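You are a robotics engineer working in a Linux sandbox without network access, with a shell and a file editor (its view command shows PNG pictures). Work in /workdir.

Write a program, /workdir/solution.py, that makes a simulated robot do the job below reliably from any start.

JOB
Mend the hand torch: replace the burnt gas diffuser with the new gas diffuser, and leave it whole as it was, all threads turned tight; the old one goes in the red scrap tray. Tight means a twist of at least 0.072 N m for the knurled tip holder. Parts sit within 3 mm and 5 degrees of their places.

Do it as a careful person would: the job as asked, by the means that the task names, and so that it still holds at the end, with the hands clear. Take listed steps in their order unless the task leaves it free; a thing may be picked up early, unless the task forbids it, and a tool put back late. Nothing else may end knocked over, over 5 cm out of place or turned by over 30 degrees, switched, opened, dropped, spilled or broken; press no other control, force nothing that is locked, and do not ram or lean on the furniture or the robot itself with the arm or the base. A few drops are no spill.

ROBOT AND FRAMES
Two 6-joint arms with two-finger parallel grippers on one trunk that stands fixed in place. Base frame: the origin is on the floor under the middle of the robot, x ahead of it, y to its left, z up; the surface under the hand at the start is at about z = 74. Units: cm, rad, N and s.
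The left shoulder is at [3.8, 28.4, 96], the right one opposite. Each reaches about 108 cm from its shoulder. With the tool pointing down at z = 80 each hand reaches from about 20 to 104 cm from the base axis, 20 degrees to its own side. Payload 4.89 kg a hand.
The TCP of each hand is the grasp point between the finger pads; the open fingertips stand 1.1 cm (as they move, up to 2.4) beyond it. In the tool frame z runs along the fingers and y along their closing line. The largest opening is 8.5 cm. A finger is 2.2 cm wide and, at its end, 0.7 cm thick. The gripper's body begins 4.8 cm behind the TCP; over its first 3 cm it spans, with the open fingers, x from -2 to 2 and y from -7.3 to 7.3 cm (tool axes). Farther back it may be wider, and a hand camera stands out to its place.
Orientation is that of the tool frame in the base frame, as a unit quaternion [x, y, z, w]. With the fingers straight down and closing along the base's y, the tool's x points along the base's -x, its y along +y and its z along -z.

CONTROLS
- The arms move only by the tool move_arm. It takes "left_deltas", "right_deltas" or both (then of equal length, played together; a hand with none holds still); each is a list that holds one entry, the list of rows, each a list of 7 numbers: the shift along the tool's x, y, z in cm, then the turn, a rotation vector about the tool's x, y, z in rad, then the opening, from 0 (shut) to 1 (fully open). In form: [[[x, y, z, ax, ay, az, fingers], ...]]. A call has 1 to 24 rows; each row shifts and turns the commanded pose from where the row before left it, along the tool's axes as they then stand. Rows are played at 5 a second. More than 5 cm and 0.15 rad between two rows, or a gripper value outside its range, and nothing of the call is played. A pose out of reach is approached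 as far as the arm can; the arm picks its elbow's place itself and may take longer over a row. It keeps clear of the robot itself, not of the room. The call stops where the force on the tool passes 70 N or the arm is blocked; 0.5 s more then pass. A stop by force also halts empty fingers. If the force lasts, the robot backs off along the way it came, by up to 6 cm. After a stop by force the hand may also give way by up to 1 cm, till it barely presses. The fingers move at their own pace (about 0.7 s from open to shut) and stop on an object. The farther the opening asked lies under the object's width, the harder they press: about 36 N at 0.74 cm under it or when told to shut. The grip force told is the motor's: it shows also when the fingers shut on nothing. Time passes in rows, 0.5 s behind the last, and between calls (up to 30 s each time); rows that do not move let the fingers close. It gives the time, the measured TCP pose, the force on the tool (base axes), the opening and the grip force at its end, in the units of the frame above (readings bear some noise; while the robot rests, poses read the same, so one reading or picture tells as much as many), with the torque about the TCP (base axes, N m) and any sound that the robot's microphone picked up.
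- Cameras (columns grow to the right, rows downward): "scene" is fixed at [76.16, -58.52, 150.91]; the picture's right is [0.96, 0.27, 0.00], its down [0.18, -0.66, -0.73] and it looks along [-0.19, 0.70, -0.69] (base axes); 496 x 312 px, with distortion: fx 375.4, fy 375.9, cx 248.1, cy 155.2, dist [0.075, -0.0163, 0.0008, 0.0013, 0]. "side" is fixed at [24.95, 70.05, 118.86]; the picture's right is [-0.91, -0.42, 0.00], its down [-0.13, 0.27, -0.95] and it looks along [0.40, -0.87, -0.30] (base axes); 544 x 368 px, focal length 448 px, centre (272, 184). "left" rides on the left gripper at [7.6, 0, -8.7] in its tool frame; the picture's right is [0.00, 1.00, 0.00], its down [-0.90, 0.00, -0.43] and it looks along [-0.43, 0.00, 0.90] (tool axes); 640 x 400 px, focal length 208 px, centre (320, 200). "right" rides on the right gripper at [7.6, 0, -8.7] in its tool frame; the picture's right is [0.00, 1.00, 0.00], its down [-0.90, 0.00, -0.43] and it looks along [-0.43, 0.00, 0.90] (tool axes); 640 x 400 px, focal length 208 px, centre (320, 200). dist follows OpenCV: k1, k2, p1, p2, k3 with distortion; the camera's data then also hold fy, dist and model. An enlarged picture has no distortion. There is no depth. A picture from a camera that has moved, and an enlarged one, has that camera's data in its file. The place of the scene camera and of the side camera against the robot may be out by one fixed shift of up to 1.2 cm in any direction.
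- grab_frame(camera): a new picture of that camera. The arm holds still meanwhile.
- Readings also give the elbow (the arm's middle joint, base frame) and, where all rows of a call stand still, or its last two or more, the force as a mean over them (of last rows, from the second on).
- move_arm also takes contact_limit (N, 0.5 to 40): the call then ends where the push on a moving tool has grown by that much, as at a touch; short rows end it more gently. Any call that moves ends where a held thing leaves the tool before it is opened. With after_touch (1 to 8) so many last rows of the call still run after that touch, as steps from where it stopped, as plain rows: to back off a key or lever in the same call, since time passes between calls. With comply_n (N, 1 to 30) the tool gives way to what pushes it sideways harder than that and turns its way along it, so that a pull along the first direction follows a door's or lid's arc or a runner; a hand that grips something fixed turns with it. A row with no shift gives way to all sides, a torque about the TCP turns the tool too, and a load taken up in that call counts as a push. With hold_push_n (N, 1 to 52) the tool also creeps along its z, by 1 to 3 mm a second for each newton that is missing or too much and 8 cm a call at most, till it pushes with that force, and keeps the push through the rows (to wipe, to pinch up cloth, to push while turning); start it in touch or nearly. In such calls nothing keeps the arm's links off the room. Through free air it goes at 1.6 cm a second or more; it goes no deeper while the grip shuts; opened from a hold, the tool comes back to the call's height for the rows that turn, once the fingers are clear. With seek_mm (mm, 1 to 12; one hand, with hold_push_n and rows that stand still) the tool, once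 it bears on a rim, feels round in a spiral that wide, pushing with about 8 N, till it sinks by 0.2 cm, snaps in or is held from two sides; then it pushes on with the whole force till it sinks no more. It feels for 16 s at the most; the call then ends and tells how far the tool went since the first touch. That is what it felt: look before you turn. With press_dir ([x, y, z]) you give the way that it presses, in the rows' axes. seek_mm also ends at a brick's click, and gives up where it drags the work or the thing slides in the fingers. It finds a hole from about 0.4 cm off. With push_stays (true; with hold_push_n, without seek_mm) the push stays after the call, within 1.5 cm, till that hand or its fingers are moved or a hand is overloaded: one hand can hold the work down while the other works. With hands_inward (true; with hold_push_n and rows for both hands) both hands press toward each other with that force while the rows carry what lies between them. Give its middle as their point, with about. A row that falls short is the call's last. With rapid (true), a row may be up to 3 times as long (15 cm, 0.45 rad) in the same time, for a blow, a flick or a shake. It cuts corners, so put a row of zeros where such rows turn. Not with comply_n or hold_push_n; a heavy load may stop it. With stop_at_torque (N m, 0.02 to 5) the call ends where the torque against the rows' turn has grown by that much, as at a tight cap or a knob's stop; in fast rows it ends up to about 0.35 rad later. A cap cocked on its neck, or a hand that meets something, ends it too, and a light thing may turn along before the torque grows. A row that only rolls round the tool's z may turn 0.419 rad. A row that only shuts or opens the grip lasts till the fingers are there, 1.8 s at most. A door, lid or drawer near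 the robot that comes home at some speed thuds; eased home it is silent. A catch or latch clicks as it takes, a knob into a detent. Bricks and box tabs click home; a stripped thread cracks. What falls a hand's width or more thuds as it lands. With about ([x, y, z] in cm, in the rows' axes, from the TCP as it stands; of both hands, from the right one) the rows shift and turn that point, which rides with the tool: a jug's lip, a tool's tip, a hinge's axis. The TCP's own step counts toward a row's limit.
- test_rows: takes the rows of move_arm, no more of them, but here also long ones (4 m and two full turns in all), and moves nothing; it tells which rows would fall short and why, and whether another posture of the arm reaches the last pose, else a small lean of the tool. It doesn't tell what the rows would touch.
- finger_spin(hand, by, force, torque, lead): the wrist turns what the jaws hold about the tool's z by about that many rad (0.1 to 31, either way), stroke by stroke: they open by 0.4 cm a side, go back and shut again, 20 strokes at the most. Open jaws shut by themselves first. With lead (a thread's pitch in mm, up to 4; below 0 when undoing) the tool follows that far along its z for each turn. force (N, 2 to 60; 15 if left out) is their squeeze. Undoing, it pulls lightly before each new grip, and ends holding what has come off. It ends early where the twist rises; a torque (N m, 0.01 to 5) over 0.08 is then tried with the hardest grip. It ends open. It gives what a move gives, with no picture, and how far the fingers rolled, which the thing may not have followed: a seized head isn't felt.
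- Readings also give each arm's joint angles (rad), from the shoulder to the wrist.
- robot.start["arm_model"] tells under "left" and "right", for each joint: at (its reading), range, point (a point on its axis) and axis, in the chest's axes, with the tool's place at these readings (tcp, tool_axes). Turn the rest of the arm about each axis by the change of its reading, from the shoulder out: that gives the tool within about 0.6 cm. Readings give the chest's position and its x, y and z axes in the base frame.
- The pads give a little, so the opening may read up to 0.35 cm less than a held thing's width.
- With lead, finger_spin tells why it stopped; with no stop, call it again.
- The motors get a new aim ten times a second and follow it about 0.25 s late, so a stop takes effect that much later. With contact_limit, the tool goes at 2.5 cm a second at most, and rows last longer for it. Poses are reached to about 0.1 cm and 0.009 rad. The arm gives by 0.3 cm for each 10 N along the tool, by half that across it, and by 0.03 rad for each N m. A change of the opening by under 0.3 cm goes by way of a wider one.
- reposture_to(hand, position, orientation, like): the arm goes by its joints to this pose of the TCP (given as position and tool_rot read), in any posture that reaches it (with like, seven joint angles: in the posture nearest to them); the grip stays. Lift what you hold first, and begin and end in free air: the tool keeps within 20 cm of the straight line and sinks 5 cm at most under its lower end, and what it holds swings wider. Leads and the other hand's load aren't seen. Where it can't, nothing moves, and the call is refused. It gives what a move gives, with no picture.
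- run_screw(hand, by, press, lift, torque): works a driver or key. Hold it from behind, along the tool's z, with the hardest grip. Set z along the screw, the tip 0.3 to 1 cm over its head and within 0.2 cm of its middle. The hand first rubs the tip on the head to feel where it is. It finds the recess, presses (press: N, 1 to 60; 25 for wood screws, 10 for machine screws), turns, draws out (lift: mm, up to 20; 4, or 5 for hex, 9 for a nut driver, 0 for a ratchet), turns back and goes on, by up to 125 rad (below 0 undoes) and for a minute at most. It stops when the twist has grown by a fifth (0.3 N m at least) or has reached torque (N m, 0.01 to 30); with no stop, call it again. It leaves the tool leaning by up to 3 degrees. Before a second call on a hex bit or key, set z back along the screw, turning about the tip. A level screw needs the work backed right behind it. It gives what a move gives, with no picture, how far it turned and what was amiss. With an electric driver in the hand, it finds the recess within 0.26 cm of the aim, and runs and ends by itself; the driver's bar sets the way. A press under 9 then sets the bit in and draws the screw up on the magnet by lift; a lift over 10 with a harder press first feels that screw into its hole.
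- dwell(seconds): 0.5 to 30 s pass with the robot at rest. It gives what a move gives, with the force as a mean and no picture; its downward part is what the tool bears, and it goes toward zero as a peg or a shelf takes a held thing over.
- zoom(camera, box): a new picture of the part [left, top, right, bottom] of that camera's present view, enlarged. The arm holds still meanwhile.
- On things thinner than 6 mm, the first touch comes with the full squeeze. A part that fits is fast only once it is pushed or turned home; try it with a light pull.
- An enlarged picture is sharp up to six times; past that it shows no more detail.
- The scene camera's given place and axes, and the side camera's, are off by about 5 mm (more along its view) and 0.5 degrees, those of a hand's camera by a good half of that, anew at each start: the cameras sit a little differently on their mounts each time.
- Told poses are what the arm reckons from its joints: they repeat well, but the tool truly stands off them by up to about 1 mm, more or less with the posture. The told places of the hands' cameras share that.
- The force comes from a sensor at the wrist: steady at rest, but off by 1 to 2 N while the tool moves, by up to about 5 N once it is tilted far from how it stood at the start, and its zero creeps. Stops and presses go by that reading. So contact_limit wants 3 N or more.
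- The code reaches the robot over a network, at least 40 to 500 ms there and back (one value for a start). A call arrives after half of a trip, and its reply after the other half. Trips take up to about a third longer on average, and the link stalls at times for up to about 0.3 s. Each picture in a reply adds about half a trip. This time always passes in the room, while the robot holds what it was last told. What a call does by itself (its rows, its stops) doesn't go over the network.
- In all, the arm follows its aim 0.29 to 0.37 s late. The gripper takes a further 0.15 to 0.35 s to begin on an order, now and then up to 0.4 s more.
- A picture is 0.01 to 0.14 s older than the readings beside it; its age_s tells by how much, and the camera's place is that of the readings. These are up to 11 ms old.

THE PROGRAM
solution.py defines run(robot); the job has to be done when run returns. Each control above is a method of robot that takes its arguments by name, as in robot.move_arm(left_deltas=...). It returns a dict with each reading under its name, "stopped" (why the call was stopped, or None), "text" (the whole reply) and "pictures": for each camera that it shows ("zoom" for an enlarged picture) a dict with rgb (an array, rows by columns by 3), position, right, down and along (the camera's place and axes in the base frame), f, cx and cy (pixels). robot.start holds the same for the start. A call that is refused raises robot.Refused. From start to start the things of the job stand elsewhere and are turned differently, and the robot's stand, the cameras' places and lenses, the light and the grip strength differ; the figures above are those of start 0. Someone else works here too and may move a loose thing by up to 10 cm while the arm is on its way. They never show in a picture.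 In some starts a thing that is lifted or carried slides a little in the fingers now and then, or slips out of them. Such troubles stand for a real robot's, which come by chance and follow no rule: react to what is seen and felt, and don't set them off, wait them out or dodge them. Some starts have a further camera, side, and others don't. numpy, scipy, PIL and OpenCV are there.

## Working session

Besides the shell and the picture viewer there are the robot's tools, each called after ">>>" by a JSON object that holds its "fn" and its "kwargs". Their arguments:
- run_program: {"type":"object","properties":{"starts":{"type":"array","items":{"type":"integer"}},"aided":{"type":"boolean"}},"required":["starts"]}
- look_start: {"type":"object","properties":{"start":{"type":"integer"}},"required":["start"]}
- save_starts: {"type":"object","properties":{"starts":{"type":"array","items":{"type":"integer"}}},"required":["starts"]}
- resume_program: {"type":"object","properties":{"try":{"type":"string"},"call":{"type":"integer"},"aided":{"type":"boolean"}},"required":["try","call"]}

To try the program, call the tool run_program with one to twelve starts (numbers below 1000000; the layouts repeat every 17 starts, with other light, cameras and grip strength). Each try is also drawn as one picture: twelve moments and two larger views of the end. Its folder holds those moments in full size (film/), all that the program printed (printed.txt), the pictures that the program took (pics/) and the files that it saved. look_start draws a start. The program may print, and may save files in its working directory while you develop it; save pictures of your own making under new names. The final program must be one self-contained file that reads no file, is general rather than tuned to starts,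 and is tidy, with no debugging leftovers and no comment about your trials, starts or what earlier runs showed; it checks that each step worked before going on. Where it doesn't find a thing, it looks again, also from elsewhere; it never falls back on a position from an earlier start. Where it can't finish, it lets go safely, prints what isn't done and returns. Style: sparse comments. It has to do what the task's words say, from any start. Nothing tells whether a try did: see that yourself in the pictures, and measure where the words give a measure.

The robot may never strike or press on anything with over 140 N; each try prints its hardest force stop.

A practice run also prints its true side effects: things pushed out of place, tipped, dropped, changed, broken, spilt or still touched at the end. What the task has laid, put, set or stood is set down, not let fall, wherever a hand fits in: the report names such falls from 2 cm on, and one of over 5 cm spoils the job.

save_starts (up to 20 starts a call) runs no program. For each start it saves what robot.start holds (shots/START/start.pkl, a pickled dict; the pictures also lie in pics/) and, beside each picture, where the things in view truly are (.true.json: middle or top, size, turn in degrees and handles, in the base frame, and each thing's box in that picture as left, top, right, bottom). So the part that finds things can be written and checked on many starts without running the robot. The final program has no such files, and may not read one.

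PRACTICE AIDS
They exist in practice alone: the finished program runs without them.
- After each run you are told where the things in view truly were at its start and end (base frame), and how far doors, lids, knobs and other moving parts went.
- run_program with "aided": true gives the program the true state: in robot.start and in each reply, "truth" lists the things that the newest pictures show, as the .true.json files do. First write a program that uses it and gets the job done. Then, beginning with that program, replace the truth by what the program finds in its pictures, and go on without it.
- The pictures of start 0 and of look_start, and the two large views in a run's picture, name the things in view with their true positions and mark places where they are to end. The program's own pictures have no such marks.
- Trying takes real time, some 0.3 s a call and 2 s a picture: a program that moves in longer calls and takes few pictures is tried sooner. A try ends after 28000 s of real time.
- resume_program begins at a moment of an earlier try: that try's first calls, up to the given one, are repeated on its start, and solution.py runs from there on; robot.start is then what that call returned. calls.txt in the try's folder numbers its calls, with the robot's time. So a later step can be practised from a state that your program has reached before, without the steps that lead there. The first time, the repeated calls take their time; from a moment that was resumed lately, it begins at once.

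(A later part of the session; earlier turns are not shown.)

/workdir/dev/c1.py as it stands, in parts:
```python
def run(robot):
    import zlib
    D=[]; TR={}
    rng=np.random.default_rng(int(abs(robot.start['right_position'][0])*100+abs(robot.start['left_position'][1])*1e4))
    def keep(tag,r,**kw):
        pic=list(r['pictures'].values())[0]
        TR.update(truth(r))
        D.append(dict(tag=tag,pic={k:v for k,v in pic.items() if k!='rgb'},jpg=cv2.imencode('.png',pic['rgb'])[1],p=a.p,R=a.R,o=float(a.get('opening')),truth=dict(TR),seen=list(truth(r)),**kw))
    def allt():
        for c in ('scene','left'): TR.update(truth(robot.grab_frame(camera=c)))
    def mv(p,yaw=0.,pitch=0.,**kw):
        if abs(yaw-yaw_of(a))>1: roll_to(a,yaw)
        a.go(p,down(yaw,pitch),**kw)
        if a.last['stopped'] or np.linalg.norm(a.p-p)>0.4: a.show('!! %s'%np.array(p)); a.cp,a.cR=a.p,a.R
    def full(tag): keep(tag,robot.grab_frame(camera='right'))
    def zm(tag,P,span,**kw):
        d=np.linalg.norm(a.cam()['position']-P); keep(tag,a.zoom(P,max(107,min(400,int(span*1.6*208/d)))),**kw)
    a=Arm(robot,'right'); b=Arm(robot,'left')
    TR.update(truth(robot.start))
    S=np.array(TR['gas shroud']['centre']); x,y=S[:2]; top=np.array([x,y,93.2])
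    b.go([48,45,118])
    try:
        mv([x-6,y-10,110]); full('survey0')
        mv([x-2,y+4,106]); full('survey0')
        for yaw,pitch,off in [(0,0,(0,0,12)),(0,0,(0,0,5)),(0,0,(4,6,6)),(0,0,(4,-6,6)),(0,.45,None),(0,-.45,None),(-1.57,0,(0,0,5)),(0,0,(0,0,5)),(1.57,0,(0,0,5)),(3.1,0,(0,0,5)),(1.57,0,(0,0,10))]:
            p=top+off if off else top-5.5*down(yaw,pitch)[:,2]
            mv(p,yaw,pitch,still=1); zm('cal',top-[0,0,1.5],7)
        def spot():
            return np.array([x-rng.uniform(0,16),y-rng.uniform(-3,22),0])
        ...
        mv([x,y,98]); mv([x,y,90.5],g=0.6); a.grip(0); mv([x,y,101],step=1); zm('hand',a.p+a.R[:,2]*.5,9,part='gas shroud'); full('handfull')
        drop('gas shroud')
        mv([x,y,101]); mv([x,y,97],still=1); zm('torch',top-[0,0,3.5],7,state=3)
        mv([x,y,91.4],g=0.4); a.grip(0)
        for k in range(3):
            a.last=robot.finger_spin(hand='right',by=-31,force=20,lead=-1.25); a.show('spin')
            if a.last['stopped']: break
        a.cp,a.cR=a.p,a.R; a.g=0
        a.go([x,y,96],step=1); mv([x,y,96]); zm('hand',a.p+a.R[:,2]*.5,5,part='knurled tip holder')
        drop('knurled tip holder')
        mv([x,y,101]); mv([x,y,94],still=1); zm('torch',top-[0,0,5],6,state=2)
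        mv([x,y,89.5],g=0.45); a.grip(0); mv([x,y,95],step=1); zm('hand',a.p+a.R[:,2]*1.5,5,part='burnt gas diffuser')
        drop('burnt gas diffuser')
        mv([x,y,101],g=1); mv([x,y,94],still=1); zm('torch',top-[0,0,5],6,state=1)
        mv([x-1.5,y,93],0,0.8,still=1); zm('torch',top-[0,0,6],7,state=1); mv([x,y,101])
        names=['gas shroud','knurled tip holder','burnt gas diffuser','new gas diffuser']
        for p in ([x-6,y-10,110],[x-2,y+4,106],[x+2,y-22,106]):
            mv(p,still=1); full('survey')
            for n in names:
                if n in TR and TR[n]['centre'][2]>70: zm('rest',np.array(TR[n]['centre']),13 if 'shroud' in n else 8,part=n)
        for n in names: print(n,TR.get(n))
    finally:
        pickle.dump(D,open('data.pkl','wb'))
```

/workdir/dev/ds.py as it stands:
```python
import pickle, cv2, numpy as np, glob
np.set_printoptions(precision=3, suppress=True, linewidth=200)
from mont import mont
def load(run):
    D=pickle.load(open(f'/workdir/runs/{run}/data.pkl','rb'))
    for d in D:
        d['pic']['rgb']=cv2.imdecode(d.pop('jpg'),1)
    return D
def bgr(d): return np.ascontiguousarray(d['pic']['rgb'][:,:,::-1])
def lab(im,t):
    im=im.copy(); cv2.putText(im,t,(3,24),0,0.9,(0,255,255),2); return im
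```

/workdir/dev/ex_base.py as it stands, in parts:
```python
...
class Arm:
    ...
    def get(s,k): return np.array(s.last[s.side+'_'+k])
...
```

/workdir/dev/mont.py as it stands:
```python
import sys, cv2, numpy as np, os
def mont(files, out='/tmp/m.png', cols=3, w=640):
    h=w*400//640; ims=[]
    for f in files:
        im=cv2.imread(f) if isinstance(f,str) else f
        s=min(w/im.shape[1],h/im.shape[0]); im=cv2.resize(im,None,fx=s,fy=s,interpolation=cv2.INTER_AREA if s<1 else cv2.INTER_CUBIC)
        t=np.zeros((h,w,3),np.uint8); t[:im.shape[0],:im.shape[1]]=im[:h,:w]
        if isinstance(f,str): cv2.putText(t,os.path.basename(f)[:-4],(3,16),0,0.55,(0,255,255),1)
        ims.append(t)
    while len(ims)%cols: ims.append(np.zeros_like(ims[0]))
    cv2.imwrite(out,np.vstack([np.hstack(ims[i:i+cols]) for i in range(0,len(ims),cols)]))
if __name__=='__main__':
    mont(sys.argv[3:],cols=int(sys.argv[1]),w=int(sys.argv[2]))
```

View /tmp/m.png

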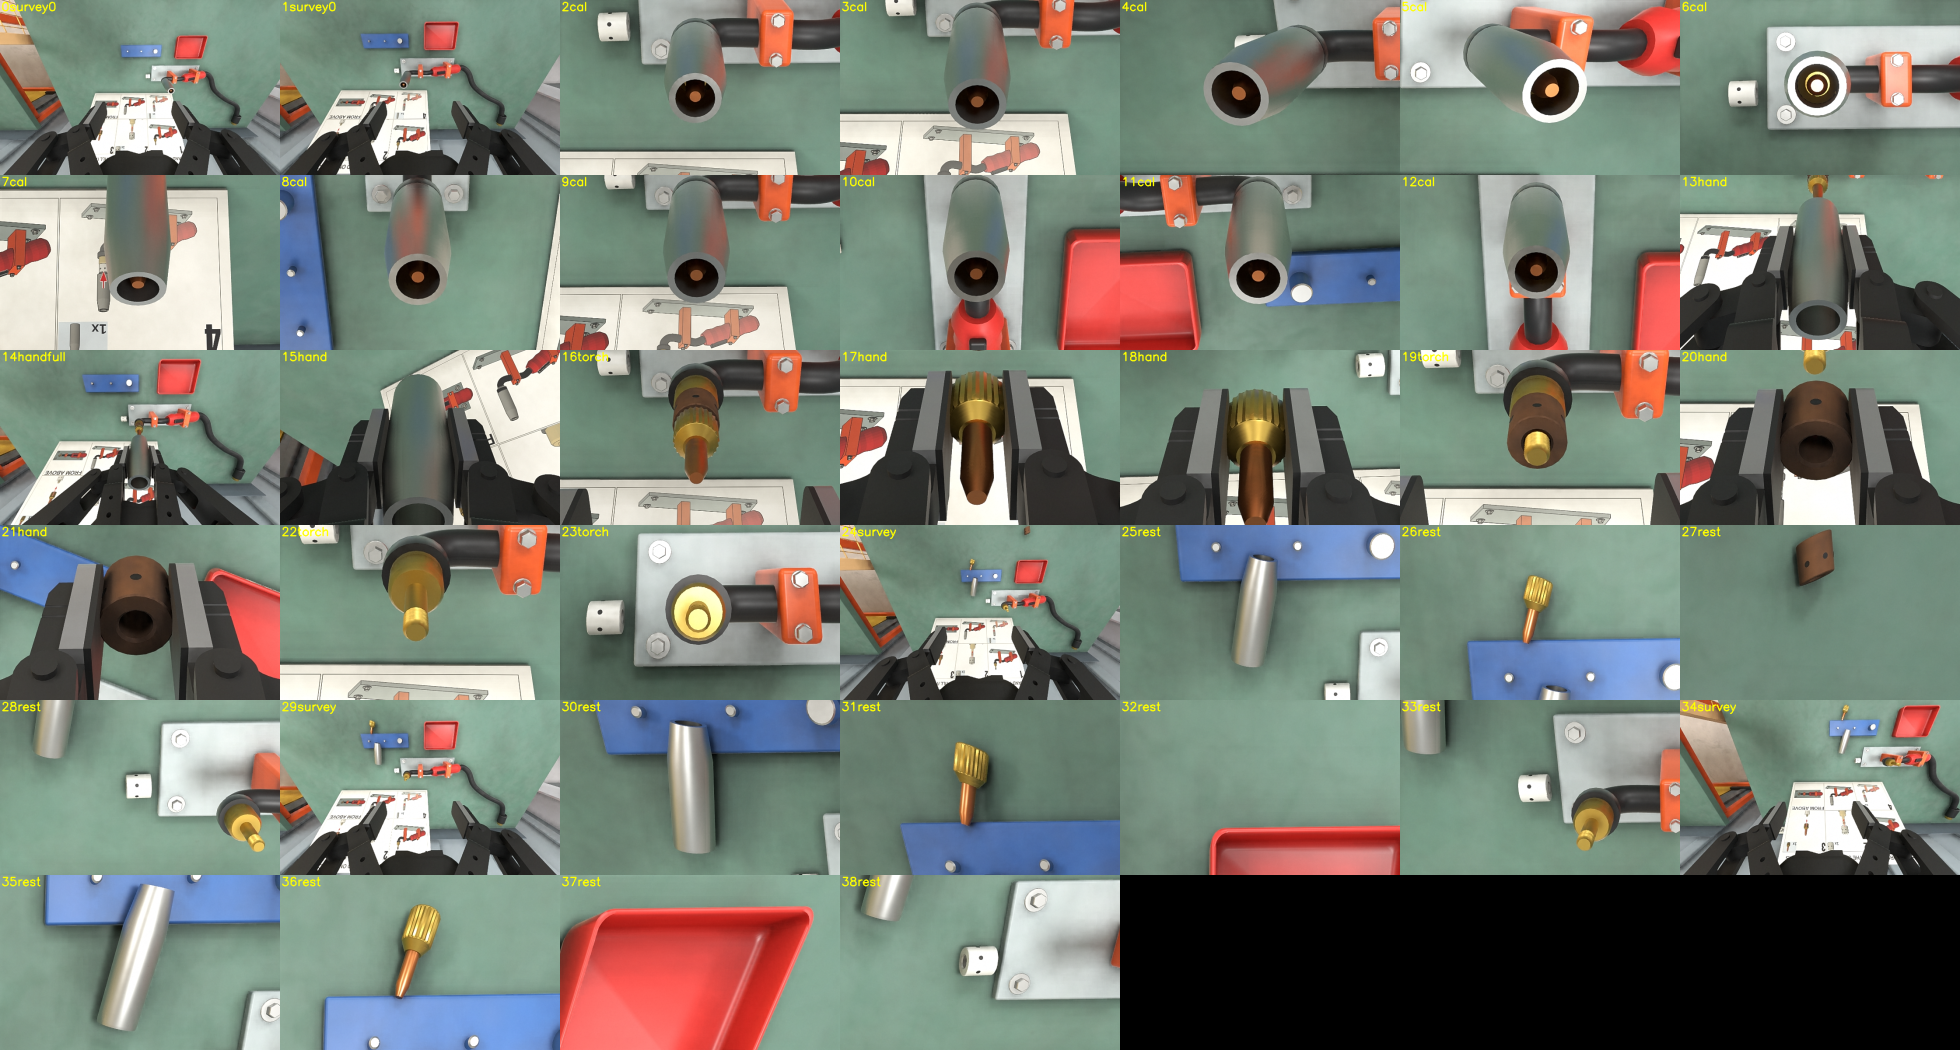

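```bash
cd /workdir/dev; cat > p1_vision.py <<'EOF'
"""Replace the gas diffuser of a hand torch. Lengths are in cm, in the base frame."""
from dataclasses import dataclass

import cv2
import numpy as np
from scipy.ndimage import map_coordinates
from scipy.optimize import least_squares
from scipy.spatial.transform import Rotation

UP = np.array([0.0, 0.0, 1.0])


def unit(v):
    return v / np.linalg.norm(v, axis=-1, keepdims=True)


def turn(rotvec):
    return Rotation.from_rotvec(rotvec).as_matrix()


def heading(angle):
    return np.array([np.cos(angle), np.sin(angle), 0.0])


def frame_along(axis):
    x = unit(np.cross(np.eye(3)[np.argmin(np.abs(axis))], axis))
    return np.column_stack([x, np.cross(axis, x), axis])


# ---------------------------------------------------------------- turned parts

@dataclass(eq=False)
class Shape:
    """A turned part: outer profile and visible rims, as (height, radius)."""
    name: str
    profile: list
    rims: list
    colour: str

    @property
    def length(self):
        return self.profile[-1][0]

    @property
    def radius(self):
        return max(r for _, r in self.profile)

    def radius_at(self, h):
        return np.interp(h, *zip(*self.profile))

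    def outline(self, eye):
        """Edge points and their tangents seen from eye, in the part's own frame."""
        points, tangents = [], []
        for h, r in self.rims:
            a = np.linspace(0, 2 * np.pi, int(14 + 26 * r), endpoint=False)
            points.append(np.column_stack([r * np.cos(a), r * np.sin(a), h + 0 * a]))
            tangents.append(np.column_stack([-np.sin(a), np.cos(a), 0 * a]))
        reach, bearing = np.hypot(eye[0], eye[1]) + 1e-9, np.arctan2(eye[1], eye[0])
        for (h0, r0), (h1, r1) in zip(self.profile, self.profile[1:]):
            slope = (r1 - r0) / max(h1 - h0, 1e-6)
            graze = (r0 + slope * (eye[2] - h0)) / reach
            count = int((h1 - h0) / 0.2)
            if count and abs(graze) < 1:
                h = h0 + (np.arange(count) + 0.5) / count * (h1 - h0)
                for side in (-1, 1):
                    out = heading(bearing + side * np.arccos(graze))
                    points.append(np.outer(r0 + slope * (h - h0), out) + np.outer(h, UP))
                    tangents.append(np.tile(unit(slope * out + UP), (count, 1)))
        points, tangents = np.vstack(points), np.vstack(tangents)
        steps = np.geomspace(0.08, 8, 16)[:, None, None]
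        rays = points + steps * unit(eye - points)
        h, r = rays[..., 2], np.hypot(rays[..., 0], rays[..., 1])
        hidden = (h > 0.01) & (h < self.length - 0.01) & (r < self.radius_at(h) - 0.02)
        seen = ~hidden.any(axis=0)
        return points[seen], tangents[seen]


@dataclass
class Pose:
    """The middle of a part's foot and the direction from there to its top."""
    foot: np.ndarray
    axis: np.ndarray

    def at(self, h):
        return self.foot + h * self.axis


SHROUD = Shape("gas shroud", [(0, 1.4), (5.6, 1.4), (8, 1.15)],
               [(0, 1.4), (0, 1.1), (8, 1.15), (8, 0.88)], "steel")
HOLDER = Shape("tip holder", [(0, 0.75), (0.1, 0.8), (1.5, 0.8), (2.0, 0.42), (2.0, 0.3), (3.7, 0.3), (4.2, 0.18)],
               [(0, 0.75), (1.5, 0.8), (2.0, 0.3), (4.2, 0.18)], "brass")
NEW = Shape("new gas diffuser", [(0, 0.98), (2, 0.98)], [(0, 0.98), (0, 0.46), (2, 0.98), (2, 0.46)], "white")
BURNT = Shape("burnt gas diffuser", NEW.profile, NEW.rims, "brown")


# ---------------------------------------------------------------- pictures

class View:
    """A picture with its camera; mount is the hand camera's offset from its told place."""

    def __init__(self, picture, mount=np.zeros(6), gain=1.0):
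        self.rgb = np.asarray(picture["rgb"], np.float32) * np.float32(gain)
        self.f = picture["f"]
        self.centre = np.array([picture["cx"], picture["cy"]]) - 0.5
        axes = np.column_stack([picture[k] for k in ("right", "down", "along")])
        self.told = np.array(picture["position"], float), Rotation.from_matrix(axes).as_matrix()
        self.set_mount(mount)

    def set_mount(self, mount):
        position, axes = self.told
        self.eye, self.axes = position + axes @ mount[:3], axes @ turn(mount[3:])

    def project(self, points):
        local = (points - self.eye) @ self.axes
        return self.centre + self.f * local[..., :2] / np.maximum(local[..., 2:], 1e-3)

    def on_level(self, pixels, z):
        flat = (np.asarray(pixels, float) - self.centre) / self.f
        rays = np.concatenate([flat, np.ones_like(flat[..., :1])], axis=-1) @ self.axes.T
        return self.eye + rays * (z - self.eye[2]) / np.minimum(rays[..., 2:], -1e-3)

    def px_per_cm(self, point):
        return self.f / max((point - self.eye) @ self.axes[:, 2], 1.0)

    def shows(self, pixels, margin=2):
        size = np.array(self.rgb.shape[1::-1])
        return ((pixels > margin) & (pixels < size - 1 - margin)).all(axis=-1)

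    def outline(self, shape, pose):
        """The part's edge points in its own frame, their pixels and the normals there."""
        frame = frame_along(pose.axis)
        local, tangents = shape.outline((self.eye - pose.foot) @ frame)
        points = pose.foot + local @ frame.T
        pixels = self.project(points)
        along = unit(self.project(points + 0.01 * tangents @ frame.T) - pixels + 1e-9)
        return points, pixels, along[:, ::-1] * [1, -1]

    def edge_offsets(self, pixels, normals, reach):
        """Distance along each normal to the best edge nearby, and that edge's contrast."""
        span = int(np.ceil(reach)) + 3
        steps = np.arange(-span, span + 1.0)
        across = normals[:, ::-1] * [1, -1]
        grid = (pixels[:, None, None] + steps[:, None, None] * normals[:, None, None]
                + np.array([-2.0, -1, 0, 1, 2])[:, None] * across[:, None, None]).astype(np.float32)
        flat = grid.reshape(len(pixels), -1, 2)
        lines = cv2.remap(np.sqrt(self.rgb + 10), flat[..., 0], flat[..., 1], cv2.INTER_LINEAR,
                          borderMode=cv2.BORDER_REPLICATE).reshape(*grid.shape[:3], 3).mean(axis=2)
        slope = np.linalg.norm(2 * (lines[:, 3:-1] - lines[:, 1:-3]) + lines[:, 4:] - lines[:, :-4], axis=-1) / 6
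        steps, mid = steps[3:-3], slope[:, 1:-1]
        peaks = (mid >= slope[:, :-2]) & (mid >= slope[:, 2:])
        best = np.argmax(peaks * mid / (mid + 1.0) * np.exp(-(steps / reach) ** 2), axis=1)
        rows = np.arange(len(pixels))
        before, peak, after = (slope[rows, best + k] for k in range(3))
        fine = 0.5 * (before - after) / np.minimum(before - 2 * peak + after, -1e-6)
        return steps[best] + np.clip(fine, -0.5, 0.5), peak * peaks[rows, best]


def find_edges(view, shape, pose, reach_cm):
    """Model points with the edges found for them: pixels, normals, weights, cm per pixel."""
    points, pixels, normals = view.outline(shape, pose)
    inside = view.shows(pixels)
    points, pixels, normals = points[inside], pixels[inside], normals[inside]
    scale = view.px_per_cm(pose.at(shape.length / 2))
    if not len(points):
        return points, pixels, normals, np.zeros(0), scale
    offsets, contrast = view.edge_offsets(pixels, normals, max(reach_cm * scale, 2.0))
    weights = contrast ** 2 / (contrast ** 2 + 0.25 ** 2)
    return points, pixels + offsets[:, None] * normals, normals, weights, scale


def edge_support(views, shape, pose):
    """The share of the part's outline that lies on an edge of the pictures."""
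    shares = []
    for view in views:
        points, pixels, normals, weights, scale = find_edges(view, shape, pose, 0.08)
        miss = ((view.project(points) - pixels) * normals).sum(axis=1) / max(0.05 * scale, 1.2)
        shares.append(np.sum(weights * np.exp(-miss ** 2)) / max(len(view.outline(shape, pose)[0]), 1))
    return float(np.mean(shares))


def fit_edges(views, shape, model, spread, reaches=(0.3, 0.2, 0.12, 0.08, 0.06)):
    """Fit the parameters of model(parameters) -> Pose; spread is their prior deviation."""
    spread = np.asarray(spread, float)
    x = np.zeros(len(spread))
    for reach in reaches:
        pose = model(x * spread)
        found = [find_edges(view, shape, pose, reach) for view in views]
        frame = frame_along(pose.axis)

        def residuals(trial):
            moved = model(trial * spread)
            swing = turn(np.cross(pose.axis, moved.axis))
            misses = []
            for view, (points, pixels, normals, weights, scale) in zip(views, found):
                shown = view.project(moved.foot + (points - pose.foot) @ swing.T)
                miss = ((shown - pixels) * normals).sum(axis=1) / scale / (reach / 3)
                misses.append(np.sqrt(weights * np.log1p(miss ** 2)) * np.sign(miss))
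            return np.concatenate(misses + [trial])

        x = least_squares(residuals, x, max_nfev=8, diff_step=None).x
    return model(x * spread), x * spread
EOF
cat > t_cal.py <<'EOF'
import sys
from ds import *
from p1_vision import *
def draw(v,shape,pose,im=None):
    im=np.ascontiguousarray(np.clip(v.rgb,0,255).astype(np.uint8)[:,:,::-1]) if im is None else im
    for p in v.outline(shape,pose)[1]:
        if abs(p).max()<5000: cv2.circle(im,tuple(np.round(p*16).astype(int)),20,(255,0,255),-1,cv2.LINE_AA,4)
    return im
def cal(D,idx=None,shape=SHROUD):
    C=[d for d in D if d['tag']=='cal']
    if idx: C=[C[i] for i in idx]
    V=[View(d['pic']) for d in C]
    S=np.array(C[0]['truth']['gas shroud']['centre'])-[0,0,4]
    def model(x):
        for v in V: v.set_mount(x[3:])
        return Pose(S+x[:3],UP)
    pose,x=fit_edges(V,shape,model,[1,1,1,.3,.3,.3,.006,.006,.006],(0.6,0.4,0.3,0.2,0.12,0.08,0.06,0.05))
    return V,pose,x
if __name__=='__main__':
  for run in sys.argv[1:]:
    D=load(run)
    print([ ((np.array(d['pic']['position'])-d['p'])@d['R']) for d in D[:5]], np.array(D[3]['pic']['along'])@D[3]['R'])
    V,pose,x=cal(D)
    print(x[:6],x[6:]*1000,[round(edge_support([v],SHROUD,pose),2) for v in V])
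    mont([draw(v,SHROUD,pose) for v in [V[i] for i in (1,2,4,5,8,9)]],cols=3,w=640)
EOF
python3 t_cal.py 010_start1 010_start3
```

```text
[array([ 7.63 ,  0.093, -8.67 ]), array([ 7.65 ,  0.063, -8.67 ]), array([ 7.66,  0.05, -8.69]), array([ 7.64,  0.08, -8.71]), array([ 7.63 ,  0.053, -8.69 ])] [-0.431 -0.001  0.902]
[-0.035  0.045 -0.047  0.02  -0.16  -1.167] [-22.799   3.381   2.109] [0.57, 0.59, 0.18, 0.26, 0.55, 0.55, 0.51, 0.57, 0.63, 0.6, 0.63]
[array([ 7.657, -0.07 , -8.645]), array([ 7.65 , -0.137, -8.68 ]), array([ 7.68, -0.05, -8.7 ]), array([ 7.68, -0.1 , -8.73]), array([ 7.667, -0.08 , -8.665])] [-0.43   0.001  0.903]
[-0.031 -0.116  0.063  0.016 -0.282 -0.638] [-26.438   6.49   10.099] [0.55, 0.62, 0.21, 0.22, 0.53, 0.56, 0.64, 0.64, 0.69, 0.64, 0.64]
```

View /tmp/m.png

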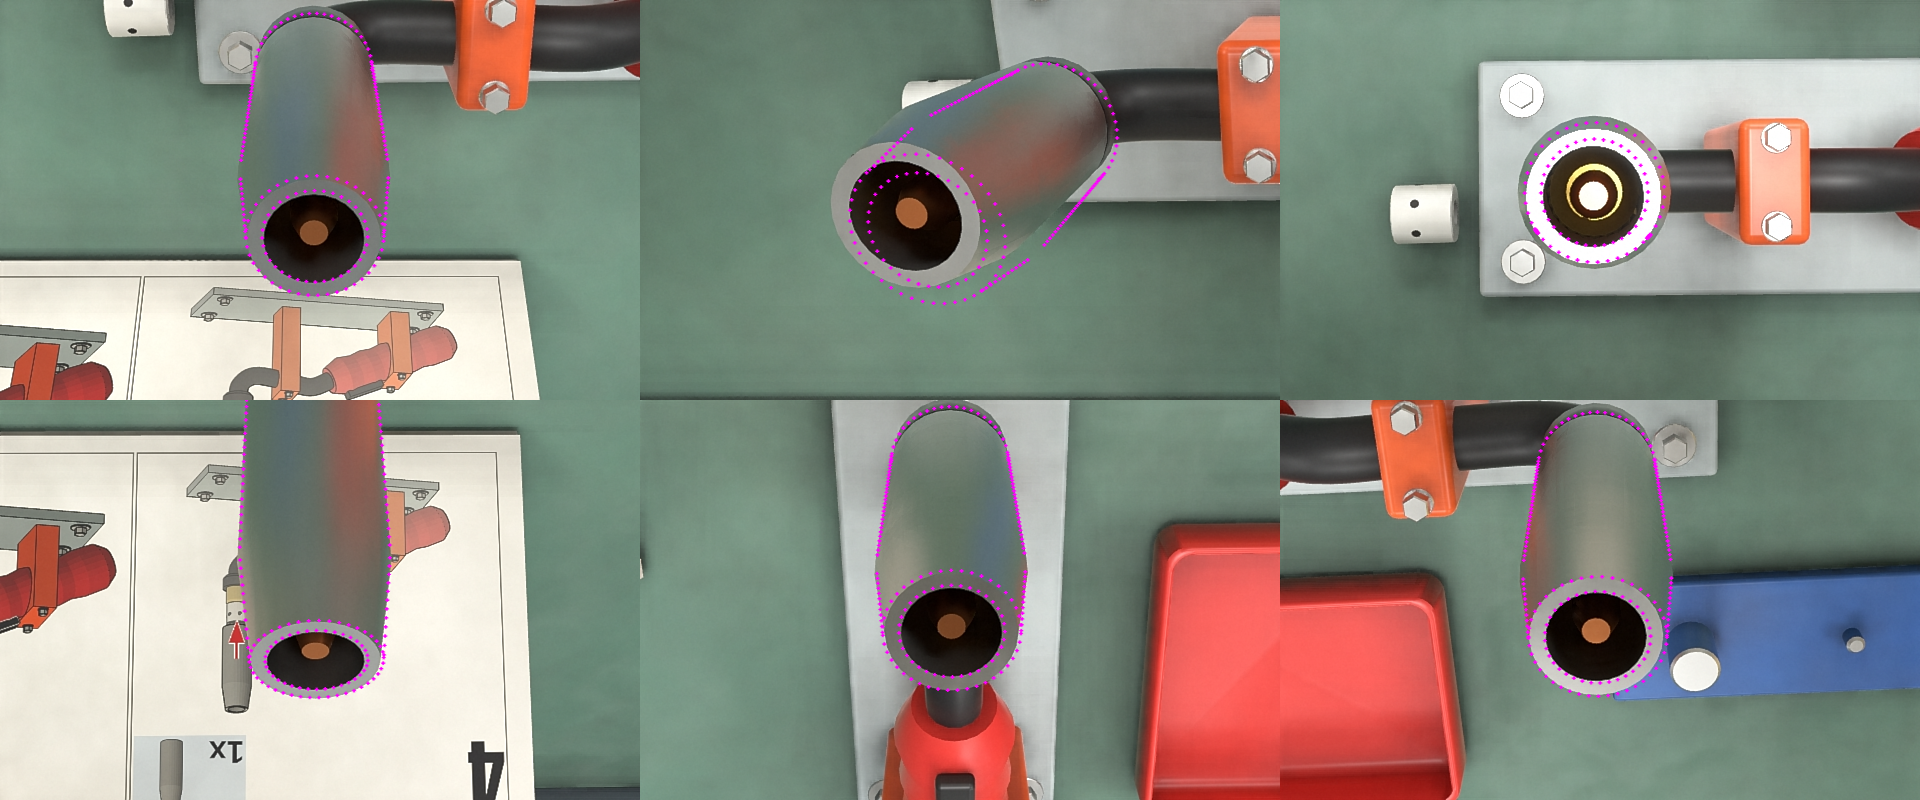

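```bash
cd /workdir/dev; cat > p1b.py <<'EOF'


MOUTH_RADIUS = 0.85


def mouth_rim(view, guess):
    """Pixels on the rim of the shroud's dark mouth, or None."""
    grey = cv2.GaussianBlur(view.rgb.mean(axis=2), (0, 0), 1.2)
    scale, expected = view.px_per_cm(guess), view.project(guess)
    best = None
    for share in (0.3, 0.4, 0.22, 0.5):
        dark = (grey < share * np.median(grey)).astype(np.uint8)
        for contour in cv2.findContours(dark, cv2.RETR_LIST, cv2.CHAIN_APPROX_NONE)[0]:
            if len(contour) < 3 * scale:
                continue
            centre, size, _ = cv2.fitEllipse(contour)
            roundness = cv2.contourArea(contour) / (np.pi / 4 * size[0] * size[1])
            away = np.linalg.norm(centre - expected) / scale
            if 0.75 < max(size) / scale / (2 * MOUTH_RADIUS) < 1.3 and abs(roundness - 1) < 0.03 and away < 3:
                if best is None or away < best[0]:
                    best = away, contour[:, 0].astype(float)
        if best:
            rim = best[1]
            normals = unit(np.roll(rim, 5, axis=0) - np.roll(rim, -5, axis=0))[:, ::-1] * [1, -1]
            pick = np.linspace(0, len(rim) - 1, 40).astype(int)
            rim, normals = rim[pick], normals[pick]
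            return rim + view.edge_offsets(rim, normals, 3.0)[0][:, None] * normals
    return None


def solve_mount(sights, guess):
    """The mouth's place and the camera's mount from (view, rim) pairs, and the misfit left."""
    def misses(x):
        found = []
        for view, rim in sights:
            view.set_mount(x[4:])
            flat = view.on_level(rim, x[2])[:, :2]
            found.append(np.linalg.norm(flat - x[:2], axis=1) - x[3])
        return np.concatenate(found)

    spread = np.array([0.3, 0.3, 0.3, 0.005, 0.005, 0.005])
    start = np.concatenate([guess, [MOUTH_RADIUS], np.zeros(6)])
    x = least_squares(lambda x: np.concatenate([misses(x) / 0.06, x[4:] / spread]), start,
                      loss="soft_l1", x_scale=np.concatenate([np.full(4, 0.3), spread])).x
    return x[:4], x[4:], float(np.sqrt(np.mean(misses(x) ** 2)))
EOF
cat p1_vision.py p1b.py > vis.py
cat > t_cal.py <<'EOF'
import sys
from ds import *
from vis import *
def draw(v,shape,pose,im=None):
    im=np.ascontiguousarray(np.clip(v.rgb,0,255).astype(np.uint8)[:,:,::-1]) if im is None else im
    for p in v.outline(shape,pose)[1]:
        if abs(p).max()<5000: cv2.circle(im,tuple(np.round(p*16).astype(int)),20,(255,0,255),-1,cv2.LINE_AA,4)
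    return im
def cal(D,idx=None,show=False):
    C=[d for d in D if d['tag']=='cal']
    if idx: C=[C[i] for i in idx]
    V=[View(d['pic']) for d in C]
    S=np.array(C[0]['truth']['gas shroud']['centre'])+[0,0,4]
    s=[(v,mouth_rim(v,S)) for v in V]; s=[q for q in s if q[1] is not None]
    c,m,e=solve_mount(s,S)
    if show:
        print(len(s),c[:3]-S,c[3].round(3),m[:3],m[3:]*1000,round(e,4))
        if not idx:
          for v,r in s:
            q=v.on_level(r,c[2])[:,:2]-c[:2]; k=np.linalg.lstsq(np.c_[unit(q),np.ones(len(q))],np.linalg.norm(q,axis=1)-c[3],rcond=None)[0]; print('    ',k)
    return c,m
if __name__=='__main__':
  for run in sys.argv[1:]:
    D=load(run)
    cal(D,None,True)
    cal(D,[0,2,3,4,5,6,8],True)
    cal(D,[0,2,3,4,5,9],True)
    cal(D,[0,2,3,6,8],True)
EOF
python3 t_cal.py 010_start1 010_start3
```

```text
11 [-0.043  0.028  0.041] 0.764 [ 0.031  0.364 -0.423] [ 2.005  4.011 -3.772] 0.0606
     [-0.034 -0.012 -0.035]
     [-0.045 -0.001 -0.032]
     [-0.048  0.035 -0.022]
     [-0.043 -0.065 -0.053]
     [ 0.065 -0.034 -0.027]
     [0.032 0.024 0.023]
     [ 0.037 -0.003  0.024]
     [-0.06  -0.018 -0.036]
     [-0.015 -0.004  0.01 ]
     [-0.003  0.036  0.022]
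     [-0.021 -0.014 -0.003]
7 [-0.032  0.017  0.028] 0.766 [-0.01   0.357 -0.395] [ 2.003  5.783 -3.478] 0.0607
6 [-0.04   0.041  0.022] 0.762 [ 0.051  0.342 -0.397] [ 1.703  4.159 -4.39 ] 0.0624
5 [-0.05   0.018 -0.575] 0.759 [-0.031  0.121  0.094] [ 2.426  6.878 -2.57 ] 0.0573
11 [-0.035 -0.121  0.039] 0.765 [0.093 0.171 0.227] [-0.596  2.203  8.045] 0.061
     [-0.049 -0.004 -0.04 ]
     [-0.044 -0.009 -0.028]
     [-0.043  0.053 -0.032]
     [-0.067 -0.058 -0.052]
     [ 0.093 -0.04  -0.03 ]
     [0.038 0.001 0.021]
     [ 0.007 -0.004  0.022]
     [-0.039  0.008 -0.019]
     [-0.034  0.005  0.007]
     [0.02  0.014 0.02 ]
     [-0.006 -0.008 -0.004]
7 [-0.04  -0.129  0.013] 0.765 [0.094 0.136 0.26 ] [-1.176  1.751  7.713] 0.0664
6 [-0.017 -0.122  0.013] 0.763 [0.141 0.135 0.278] [-2.088 -0.044  6.551] 0.0699
5 [-0.063 -0.124  0.13 ] 0.757 [0.059 0.216 0.088] [-0.623  3.487  9.332] 0.0589
```

```bash
cd /workdir/dev; python3 -c "
from t_cal import *
D=load('010_start3'); ims=[]
for d in [d for d in D if d['tag']=='cal'][:6]:
    v=View(d['pic']); S=np.array(d['truth']['gas shroud']['centre'])+[0,0,4]
    r=mouth_rim(v,S); im=bgr(d); c=r.mean(0).astype(int)
    im=cv2.resize(im[c[1]-80:c[1]+80,c[0]-100:c[0]+100],None,fx=2,fy=2)
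    for p in (r-c+[100,80])*2+.5: cv2.circle(im,tuple(np.round(p).astype(int)),2,(255,0,255),-1)
    ims.append(im)
mont(ims,cols=3,w=512)"
```

```text
(no output)
```

View /tmp/m.png

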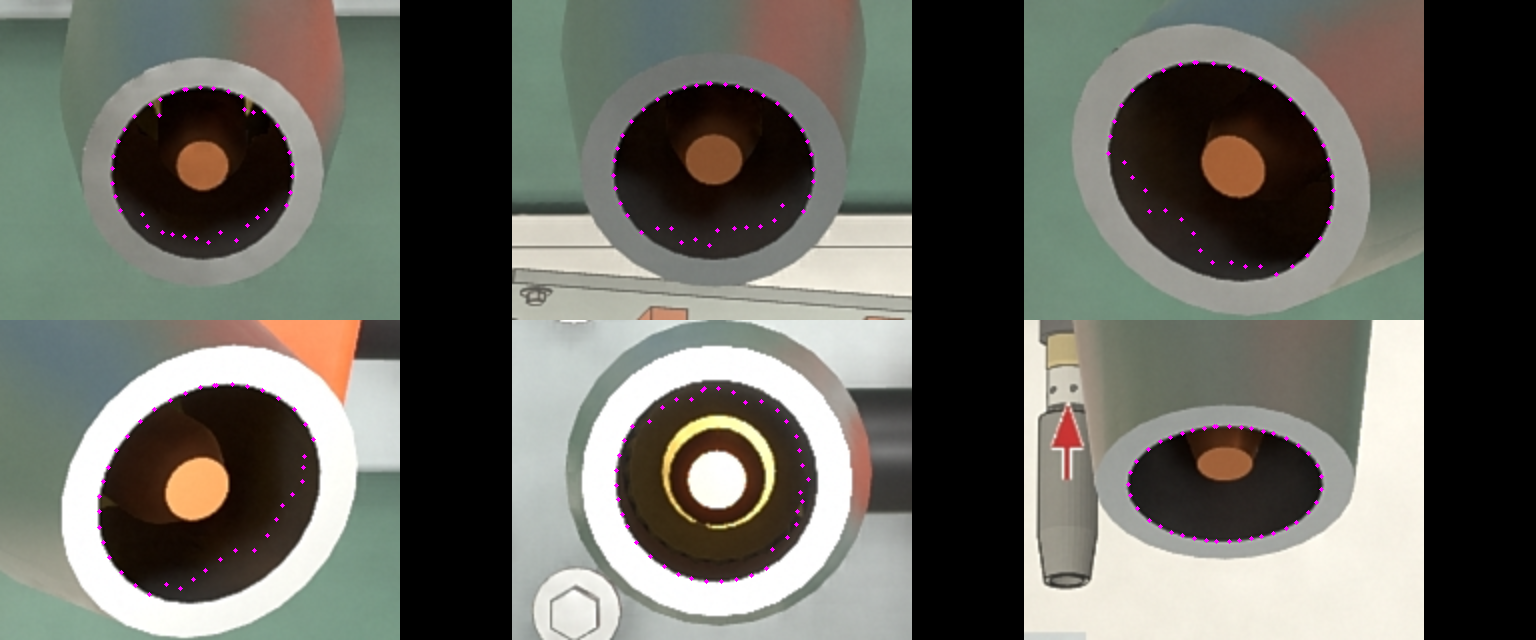

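```bash
cd /workdir/dev; python3 - <<'EOF'
s=open('p1b.py').read()
i=s.index('def mouth_rim'); j=s.index('def solve_mount')
s=s[:i]+'''def mouth_rim(view, guess):
    """Pixels on the rim of the shroud's dark mouth, or None."""
    grey = cv2.GaussianBlur(view.rgb.mean(axis=2), (0, 0), 1.2)
    scale = view.px_per_cm(guess)
    best_error, rim = 0.04, None
    for level in np.geomspace(25, 130, 14):
        for contour in cv2.findContours((grey < level).astype(np.uint8), cv2.RETR_LIST, cv2.CHAIN_APPROX_NONE)[0]:
            pixels = contour[:, 0].astype(float)
            if not 3 * scale < len(pixels) < 12 * scale:
                continue
            flat = view.on_level(pixels, guess[2])[:, :2]
            centre, size, _ = cv2.fitEllipse(flat.astype(np.float32))
            radii = np.linalg.norm(flat - centre, axis=1)
            error = radii.std() + 0.1 * abs(radii.mean() - MOUTH_RADIUS)
            hole = cv2.contourArea(contour, oriented=True) > 0
            if error < best_error and not hole and np.linalg.norm(centre - guess[:2]) < 3:
                best_error, rim = error, pixels
    if rim is None:
        return None
    normals = unit(np.roll(rim, 5, axis=0) - np.roll(rim, -5, axis=0))[:, ::-1] * [1, -1]
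    pick = np.linspace(0, len(rim) - 1, 40).astype(int)
    return rim[pick] + view.edge_offsets(rim[pick], normals[pick], 3.0)[0][:, None] * normals[pick]


'''+s[j:]
open('p1b.py','w').write(s.replace('MOUTH_RADIUS = 0.85','MOUTH_RADIUS = 0.8'))
EOF
cat p1_vision.py p1b.py > vis.py; python3 t_cal.py 010_start1 010_start3
```

```text
11 [-0.022  0.036  0.03 ] 0.786 [ 0.023  0.361 -0.365] [ 2.881  4.481 -3.974] 0.0109
     [ 0.008 -0.01  -0.   ]
     [0.012 0.013 0.002]
     [-0.004 -0.006  0.001]
     [ 0.007 -0.004  0.001]
     [-0.008 -0.008 -0.002]
     [-0.004  0.015 -0.002]
     [ 0.015  0.005 -0.001]
     [ 0.003 -0.011  0.002]
     [-0.008 -0.012  0.001]
     [-0.007  0.027 -0.002]
     [-0.014 -0.003 -0.001]
7 [-0.017  0.029  0.035] 0.786 [-0.01   0.377 -0.369] [ 3.359  6.036 -3.737] 0.0063
6 [-0.027  0.049  0.029] 0.785 [ 0.02   0.365 -0.367] [ 3.304  5.589 -3.965] 0.0067
5 [-0.016  0.028 -0.436] 0.786 [-0.008  0.174  0.058] [ 3.368  5.933 -3.813] 0.0048
11 [-0.017 -0.111  0.013] 0.784 [0.082 0.159 0.298] [0.152 2.892 8.528] 0.0097
     [-0.005 -0.003  0.   ]
     [ 0.005 -0.004  0.001]
     [0.003 0.    0.001]
     [-0.003  0.003 -0.   ]
     [ 0.016 -0.007 -0.002]
     [ 0.01  -0.007 -0.002]
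     [-0.011  0.003 -0.   ]
     [-0.011  0.008  0.   ]
     [-0.027 -0.005 -0.   ]
     [ 0.018  0.004 -0.002]
     [-0.     0.007  0.001]
7 [-0.024 -0.117  0.008] 0.784 [0.083 0.14  0.3  ] [-0.49   2.597  8.381] 0.0088
6 [-0.004 -0.112  0.013] 0.783 [0.102 0.145 0.31 ] [-1.104  1.937  8.05 ] 0.0053
5 [-0.028 -0.114  0.24 ] 0.785 [0.072 0.25  0.081] [-0.083  3.216  8.758] 0.0062
```

```bash
cd /workdir/dev; sed -i 's/MOUTH_RADIUS = 0.8$/MOUTH_RADIUS = 0.785/' p1b.py; cat > p1c.py <<'EOF'


def match_outline(view, shape, poses, reach_cm, keep=4):
    """Slide each trial pose over the picture; the best ones, moved on their level."""
    middle = poses[0].at(shape.length / 2)
    shrink = min(1.0, 12 / view.px_per_cm(middle))
    small = cv2.resize(np.sqrt(view.rgb + 10), None, fx=shrink, fy=shrink, interpolation=cv2.INTER_AREA)
    small = cv2.GaussianBlur(small, (0, 0), 1.0)
    gy, gx = np.gradient(small, axis=(0, 1))
    xx, yy, xy = (cv2.GaussianBlur(g.sum(axis=2), (0, 0), 0.8) for g in (gx * gx, gy * gy, gx * gy))
    slide = int(reach_cm * view.px_per_cm(middle) * shrink) + 1
    grain = np.pad((xx - yy + 2j * xy) / (xx + yy + 0.06), 2 * slide)
    windows = np.lib.stride_tricks.sliding_window_view(grain, (2 * slide + 1, 2 * slide + 1))
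    found = []
    for pose in poses:
        _, pixels, normals = view.outline(shape, pose)
        cells = np.round((pixels + 0.5) * shrink - 0.5).astype(int) + slide
        inside = ((cells >= 0) & (cells < windows.shape[1::-1])).all(axis=1)
        phase = (normals[inside, 0] - 1j * normals[inside, 1]) ** 2
        score = np.tensordot(phase, windows[cells[inside, 1], cells[inside, 0]], 1).real / len(cells)
        row, column = np.unravel_index(np.argmax(score), score.shape)
        middle = pose.at(shape.length / 2)
        moved = view.on_level(view.project(middle) + (np.array([column, row]) - slide) / shrink, middle[2])
        found.append((score[row, column], Pose(pose.foot + moved - middle, pose.axis)))
    return [pose for _, pose in sorted(found, key=lambda item: -item[0])[:keep]]


def resting_poses(shape, spot):
    """The ways in which a part may stand or lie on the point spot."""
    poses = [Pose(spot, UP)]
    if shape is SHROUD:
        poses.append(Pose(spot + shape.length * UP, -UP))
    count = {SHROUD: 60, HOLDER: 40}.get(shape, 24)
    for angle in np.arange(count) * 2 * np.pi / count:
        axis = heading(angle)
        poses.append(Pose(spot + shape.radius * UP - shape.length / 2 * axis, axis))
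    return poses


def refine_resting(views, shape, pose, lean=0.12):
    middle, frame = pose.at(shape.length / 2), frame_along(pose.axis)

    def model(x):
        axis = turn(frame[:, :2] @ x[3:]) @ pose.axis
        return Pose(middle + x[:3] - shape.length / 2 * axis, axis)

    return fit_edges(views, shape, model, [0.5, 0.5, 0.4, lean, lean])[0]
EOF
cat p1_vision.py p1b.py p1c.py > vis.py
cat > t_rest.py <<'EOF'
from t_cal import *
import time
SH={'gas shroud':SHROUD,'knurled tip holder':HOLDER,'burnt gas diffuser':BURNT,'new gas diffuser':NEW}
def unwrap(v,shape,pose,k=80):
    hs=np.arange(-0.5,shape.length+.5,1/k); rs=np.arange(-1.7,1.7,1/k)
    H,Rr=np.meshgrid(hs,rs); fr=frame_along(pose.axis); e=(v.eye-pose.foot)@fr
    b=np.arctan2(e[1],e[0]); ph=b+np.sign(Rr)*np.arccos(np.clip(abs(Rr)/np.hypot(e[0],e[1]),0,1))
    P=pose.foot+np.stack([abs(Rr)*np.cos(ph),abs(Rr)*np.sin(ph),H],-1)@fr.T
    px=v.project(P).astype(np.float32)
    im=cv2.remap(np.clip(v.rgb,0,255).astype(np.uint8)[:,:,::-1].copy(),px[...,0],px[...,1],cv2.INTER_CUBIC)
    for h in np.arange(0,shape.length+.01,0.5): cv2.line(im,(int((h+.5)*k),0),(int((h+.5)*k),12),(0,255,255),1)
    for s in (-1,1):
        cv2.polylines(im,[np.array([[(h+.5)*k*16,(1.7+s*r)*k*16] for h,r in shape.profile]).astype(np.int32)],False,(255,0,255),1,cv2.LINE_AA,4)
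    return im
if __name__=='__main__':
  ims=[];un=[]
  rng=np.random.default_rng(0)
  for run in sys.argv[1:]:
    D=load(run); c,m=cal(D)
    for n,sh in SH.items():
        T=[d for d in D if d['tag']=='rest' and d['part']==n]
        t=T[-1]['truth'][n]; C=np.array(t['centre'])
        V=[View(d['pic'],m) for d in T]; V=[v for v in V if v.shows(v.project(C),20)]
        if not V: continue
        ps=[]
        for v in V:
            t0=time.time()
            cands=match_outline(v,sh,resting_poses(sh,np.array([*(C[:2]+rng.uniform(-1,1,2)),74.])),2.0)
            t1=time.time()
            fits=[refine_resting([v],sh,p) for p in cands]; sc=[edge_support([v],sh,p) for p in fits]
            p=fits[np.argmax(sc)]; ps.append((max(sc),p))
            print(run,n[:8],np.round(sc,2),p.at(sh.length/2)-C,p.axis,round(t1-t0,2),round(time.time()-t1,2))
        p=refine_resting(V,sh,max(ps,key=lambda q:q[0])[1]); print('  joint',p.at(sh.length/2)-C,p.axis,round(np.degrees(np.arccos(p.axis[2]))),t['tilt'],[round(edge_support([v],sh,p),2) for v in V])
        un.append(unwrap(V[-1],sh,p,80 if sh is SHROUD else 120))
  mont(un,cols=3,w=660)
EOF
python3 t_rest.py 010_start1 010_start3
```

```text
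010_start1 gas shro [0.71 0.42 0.59 0.71] [-0.011  0.01  -0.37 ] [ 0.001  0.998 -0.062] 0.16 0.28
010_start1 gas shro [0.69 0.53 0.36 0.42] [-0.005 -0.396 -0.912] [-0.005  0.999 -0.05 ] 0.15 0.28
010_start1 gas shro [0.52 0.61 0.44 0.66] [-0.07   0.105 -0.119] [0.01  1.    0.029] 0.13 0.29
  joint [-0.059  0.093 -0.07 ] [0.007 1.    0.006] 90 90 [0.58, 0.5, 0.6]
010_start1 knurled  [0.72 0.68 0.48 0.42] [ 0.076  0.173 -0.102] [-0.384  0.897 -0.219] 0.08 0.26
010_start1 knurled  [0.76 0.69 0.47 0.5 ] [ 0.075  0.115 -0.083] [-0.403  0.889 -0.217] 0.08 0.26
010_start1 knurled  [0.5  0.5  0.48 0.43] [-0.018  0.43  -0.313] [-0.367  0.927 -0.075] 0.08 0.26
  joint [0.055 0.152 0.031] [-0.395  0.897 -0.198] 101 101 [0.69, 0.72, 0.64]
010_start1 burnt ga [0.83 0.8  0.72 0.73] [-0.051  0.176 -0.3  ] [-0.024  1.     0.009] 0.05 0.23
010_start1 burnt ga [0.7  0.71 0.71 0.7 ] [-0.098  0.046 -0.335] [ 0.033 -0.999 -0.005] 0.04 0.18
010_start1 burnt ga [0.91 0.9  0.68 0.68] [-0.142  0.424 -0.512] [-0.029  0.999  0.027] 0.04 0.17
  joint [-0.098  0.106  0.066] [-0.031  0.999  0.017] 89 90 [0.81, 0.66, 0.82]
010_start1 new gas  [0.35 0.55 0.46 0.47] [-0.168  0.225 -0.876] [ 0.631 -0.776 -0.004] 0.04 0.18
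010_start1 new gas  [0.68 0.69 0.77 0.32] [ 0.001  0.145 -0.239] [ 0.057 -0.011  0.998] 0.04 0.18
010_start1 new gas  [0.81 0.51 0.52 0.53] [ 0.087  0.462 -0.394] [-0.01  -0.022  1.   ] 0.04 0.18
  joint [-0.047  0.142  0.054] [-0.003 -0.003  1.   ] 0 0 [0.39, 0.72, 0.75]
010_start3 gas shro [0.6  0.48 0.48 0.39] [ 0.084 -0.187 -0.611] [-0.979  0.189  0.07 ] 0.12 0.21
010_start3 gas shro [0.52 0.51 0.52 0.41] [ 0.047 -0.233 -0.312] [-0.984  0.148  0.1  ] 0.12 0.21
010_start3 gas shro [0.42 0.43 0.34 0.34] [-0.019 -0.759  0.237] [-0.983  0.178 -0.052] 0.11 0.2
  joint [ 0.057 -0.128 -0.373] [-0.978  0.184  0.1  ] 84 83 [0.46, 0.49, 0.29]
010_start3 knurled  [0.72 0.73 0.41 0.59] [-0.058 -0.305 -0.214] [ 0.948 -0.318 -0.022] 0.06 0.17
010_start3 knurled  [0.69 0.72 0.48 0.68] [-0.027 -0.314 -0.048] [ 0.959 -0.283  0.032] 0.06 0.23
010_start3 knurled  [0.7  0.61 0.66 0.62] [-0.075 -0.282  0.012] [ 0.949 -0.307  0.077] 0.07 0.21
  joint [-0.045 -0.287  0.051] [ 0.95  -0.312 -0.023] 91 86 [0.7, 0.65, 0.61]
010_start3 burnt ga [0.63 0.64 0.55 0.52] [ 0.02  -0.229  0.076] [ 0.933  0.347 -0.094] 0.04 0.22
  joint [ 0.009 -0.205  0.021] [ 0.93   0.353 -0.099] 96 90 [0.64]
010_start3 new gas  [0.86 0.86 0.51 0.49] [-0.145 -0.125  0.206] [-0.049  0.998  0.043] 0.06 0.2
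010_start3 new gas  [0.86 0.86 0.66 0.62] [ 0.02  -0.198 -0.241] [-0.023  1.    -0.01 ] 0.04 0.23
010_start3 new gas  [0.82 0.82 0.66 0.66] [-0.056 -0.005 -0.308] [-0.026  1.     0.015] 0.05 0.24
  joint [-0.073 -0.123  0.005] [-0.032  0.999  0.012] 89 90 [0.77, 0.74, 0.7]
```

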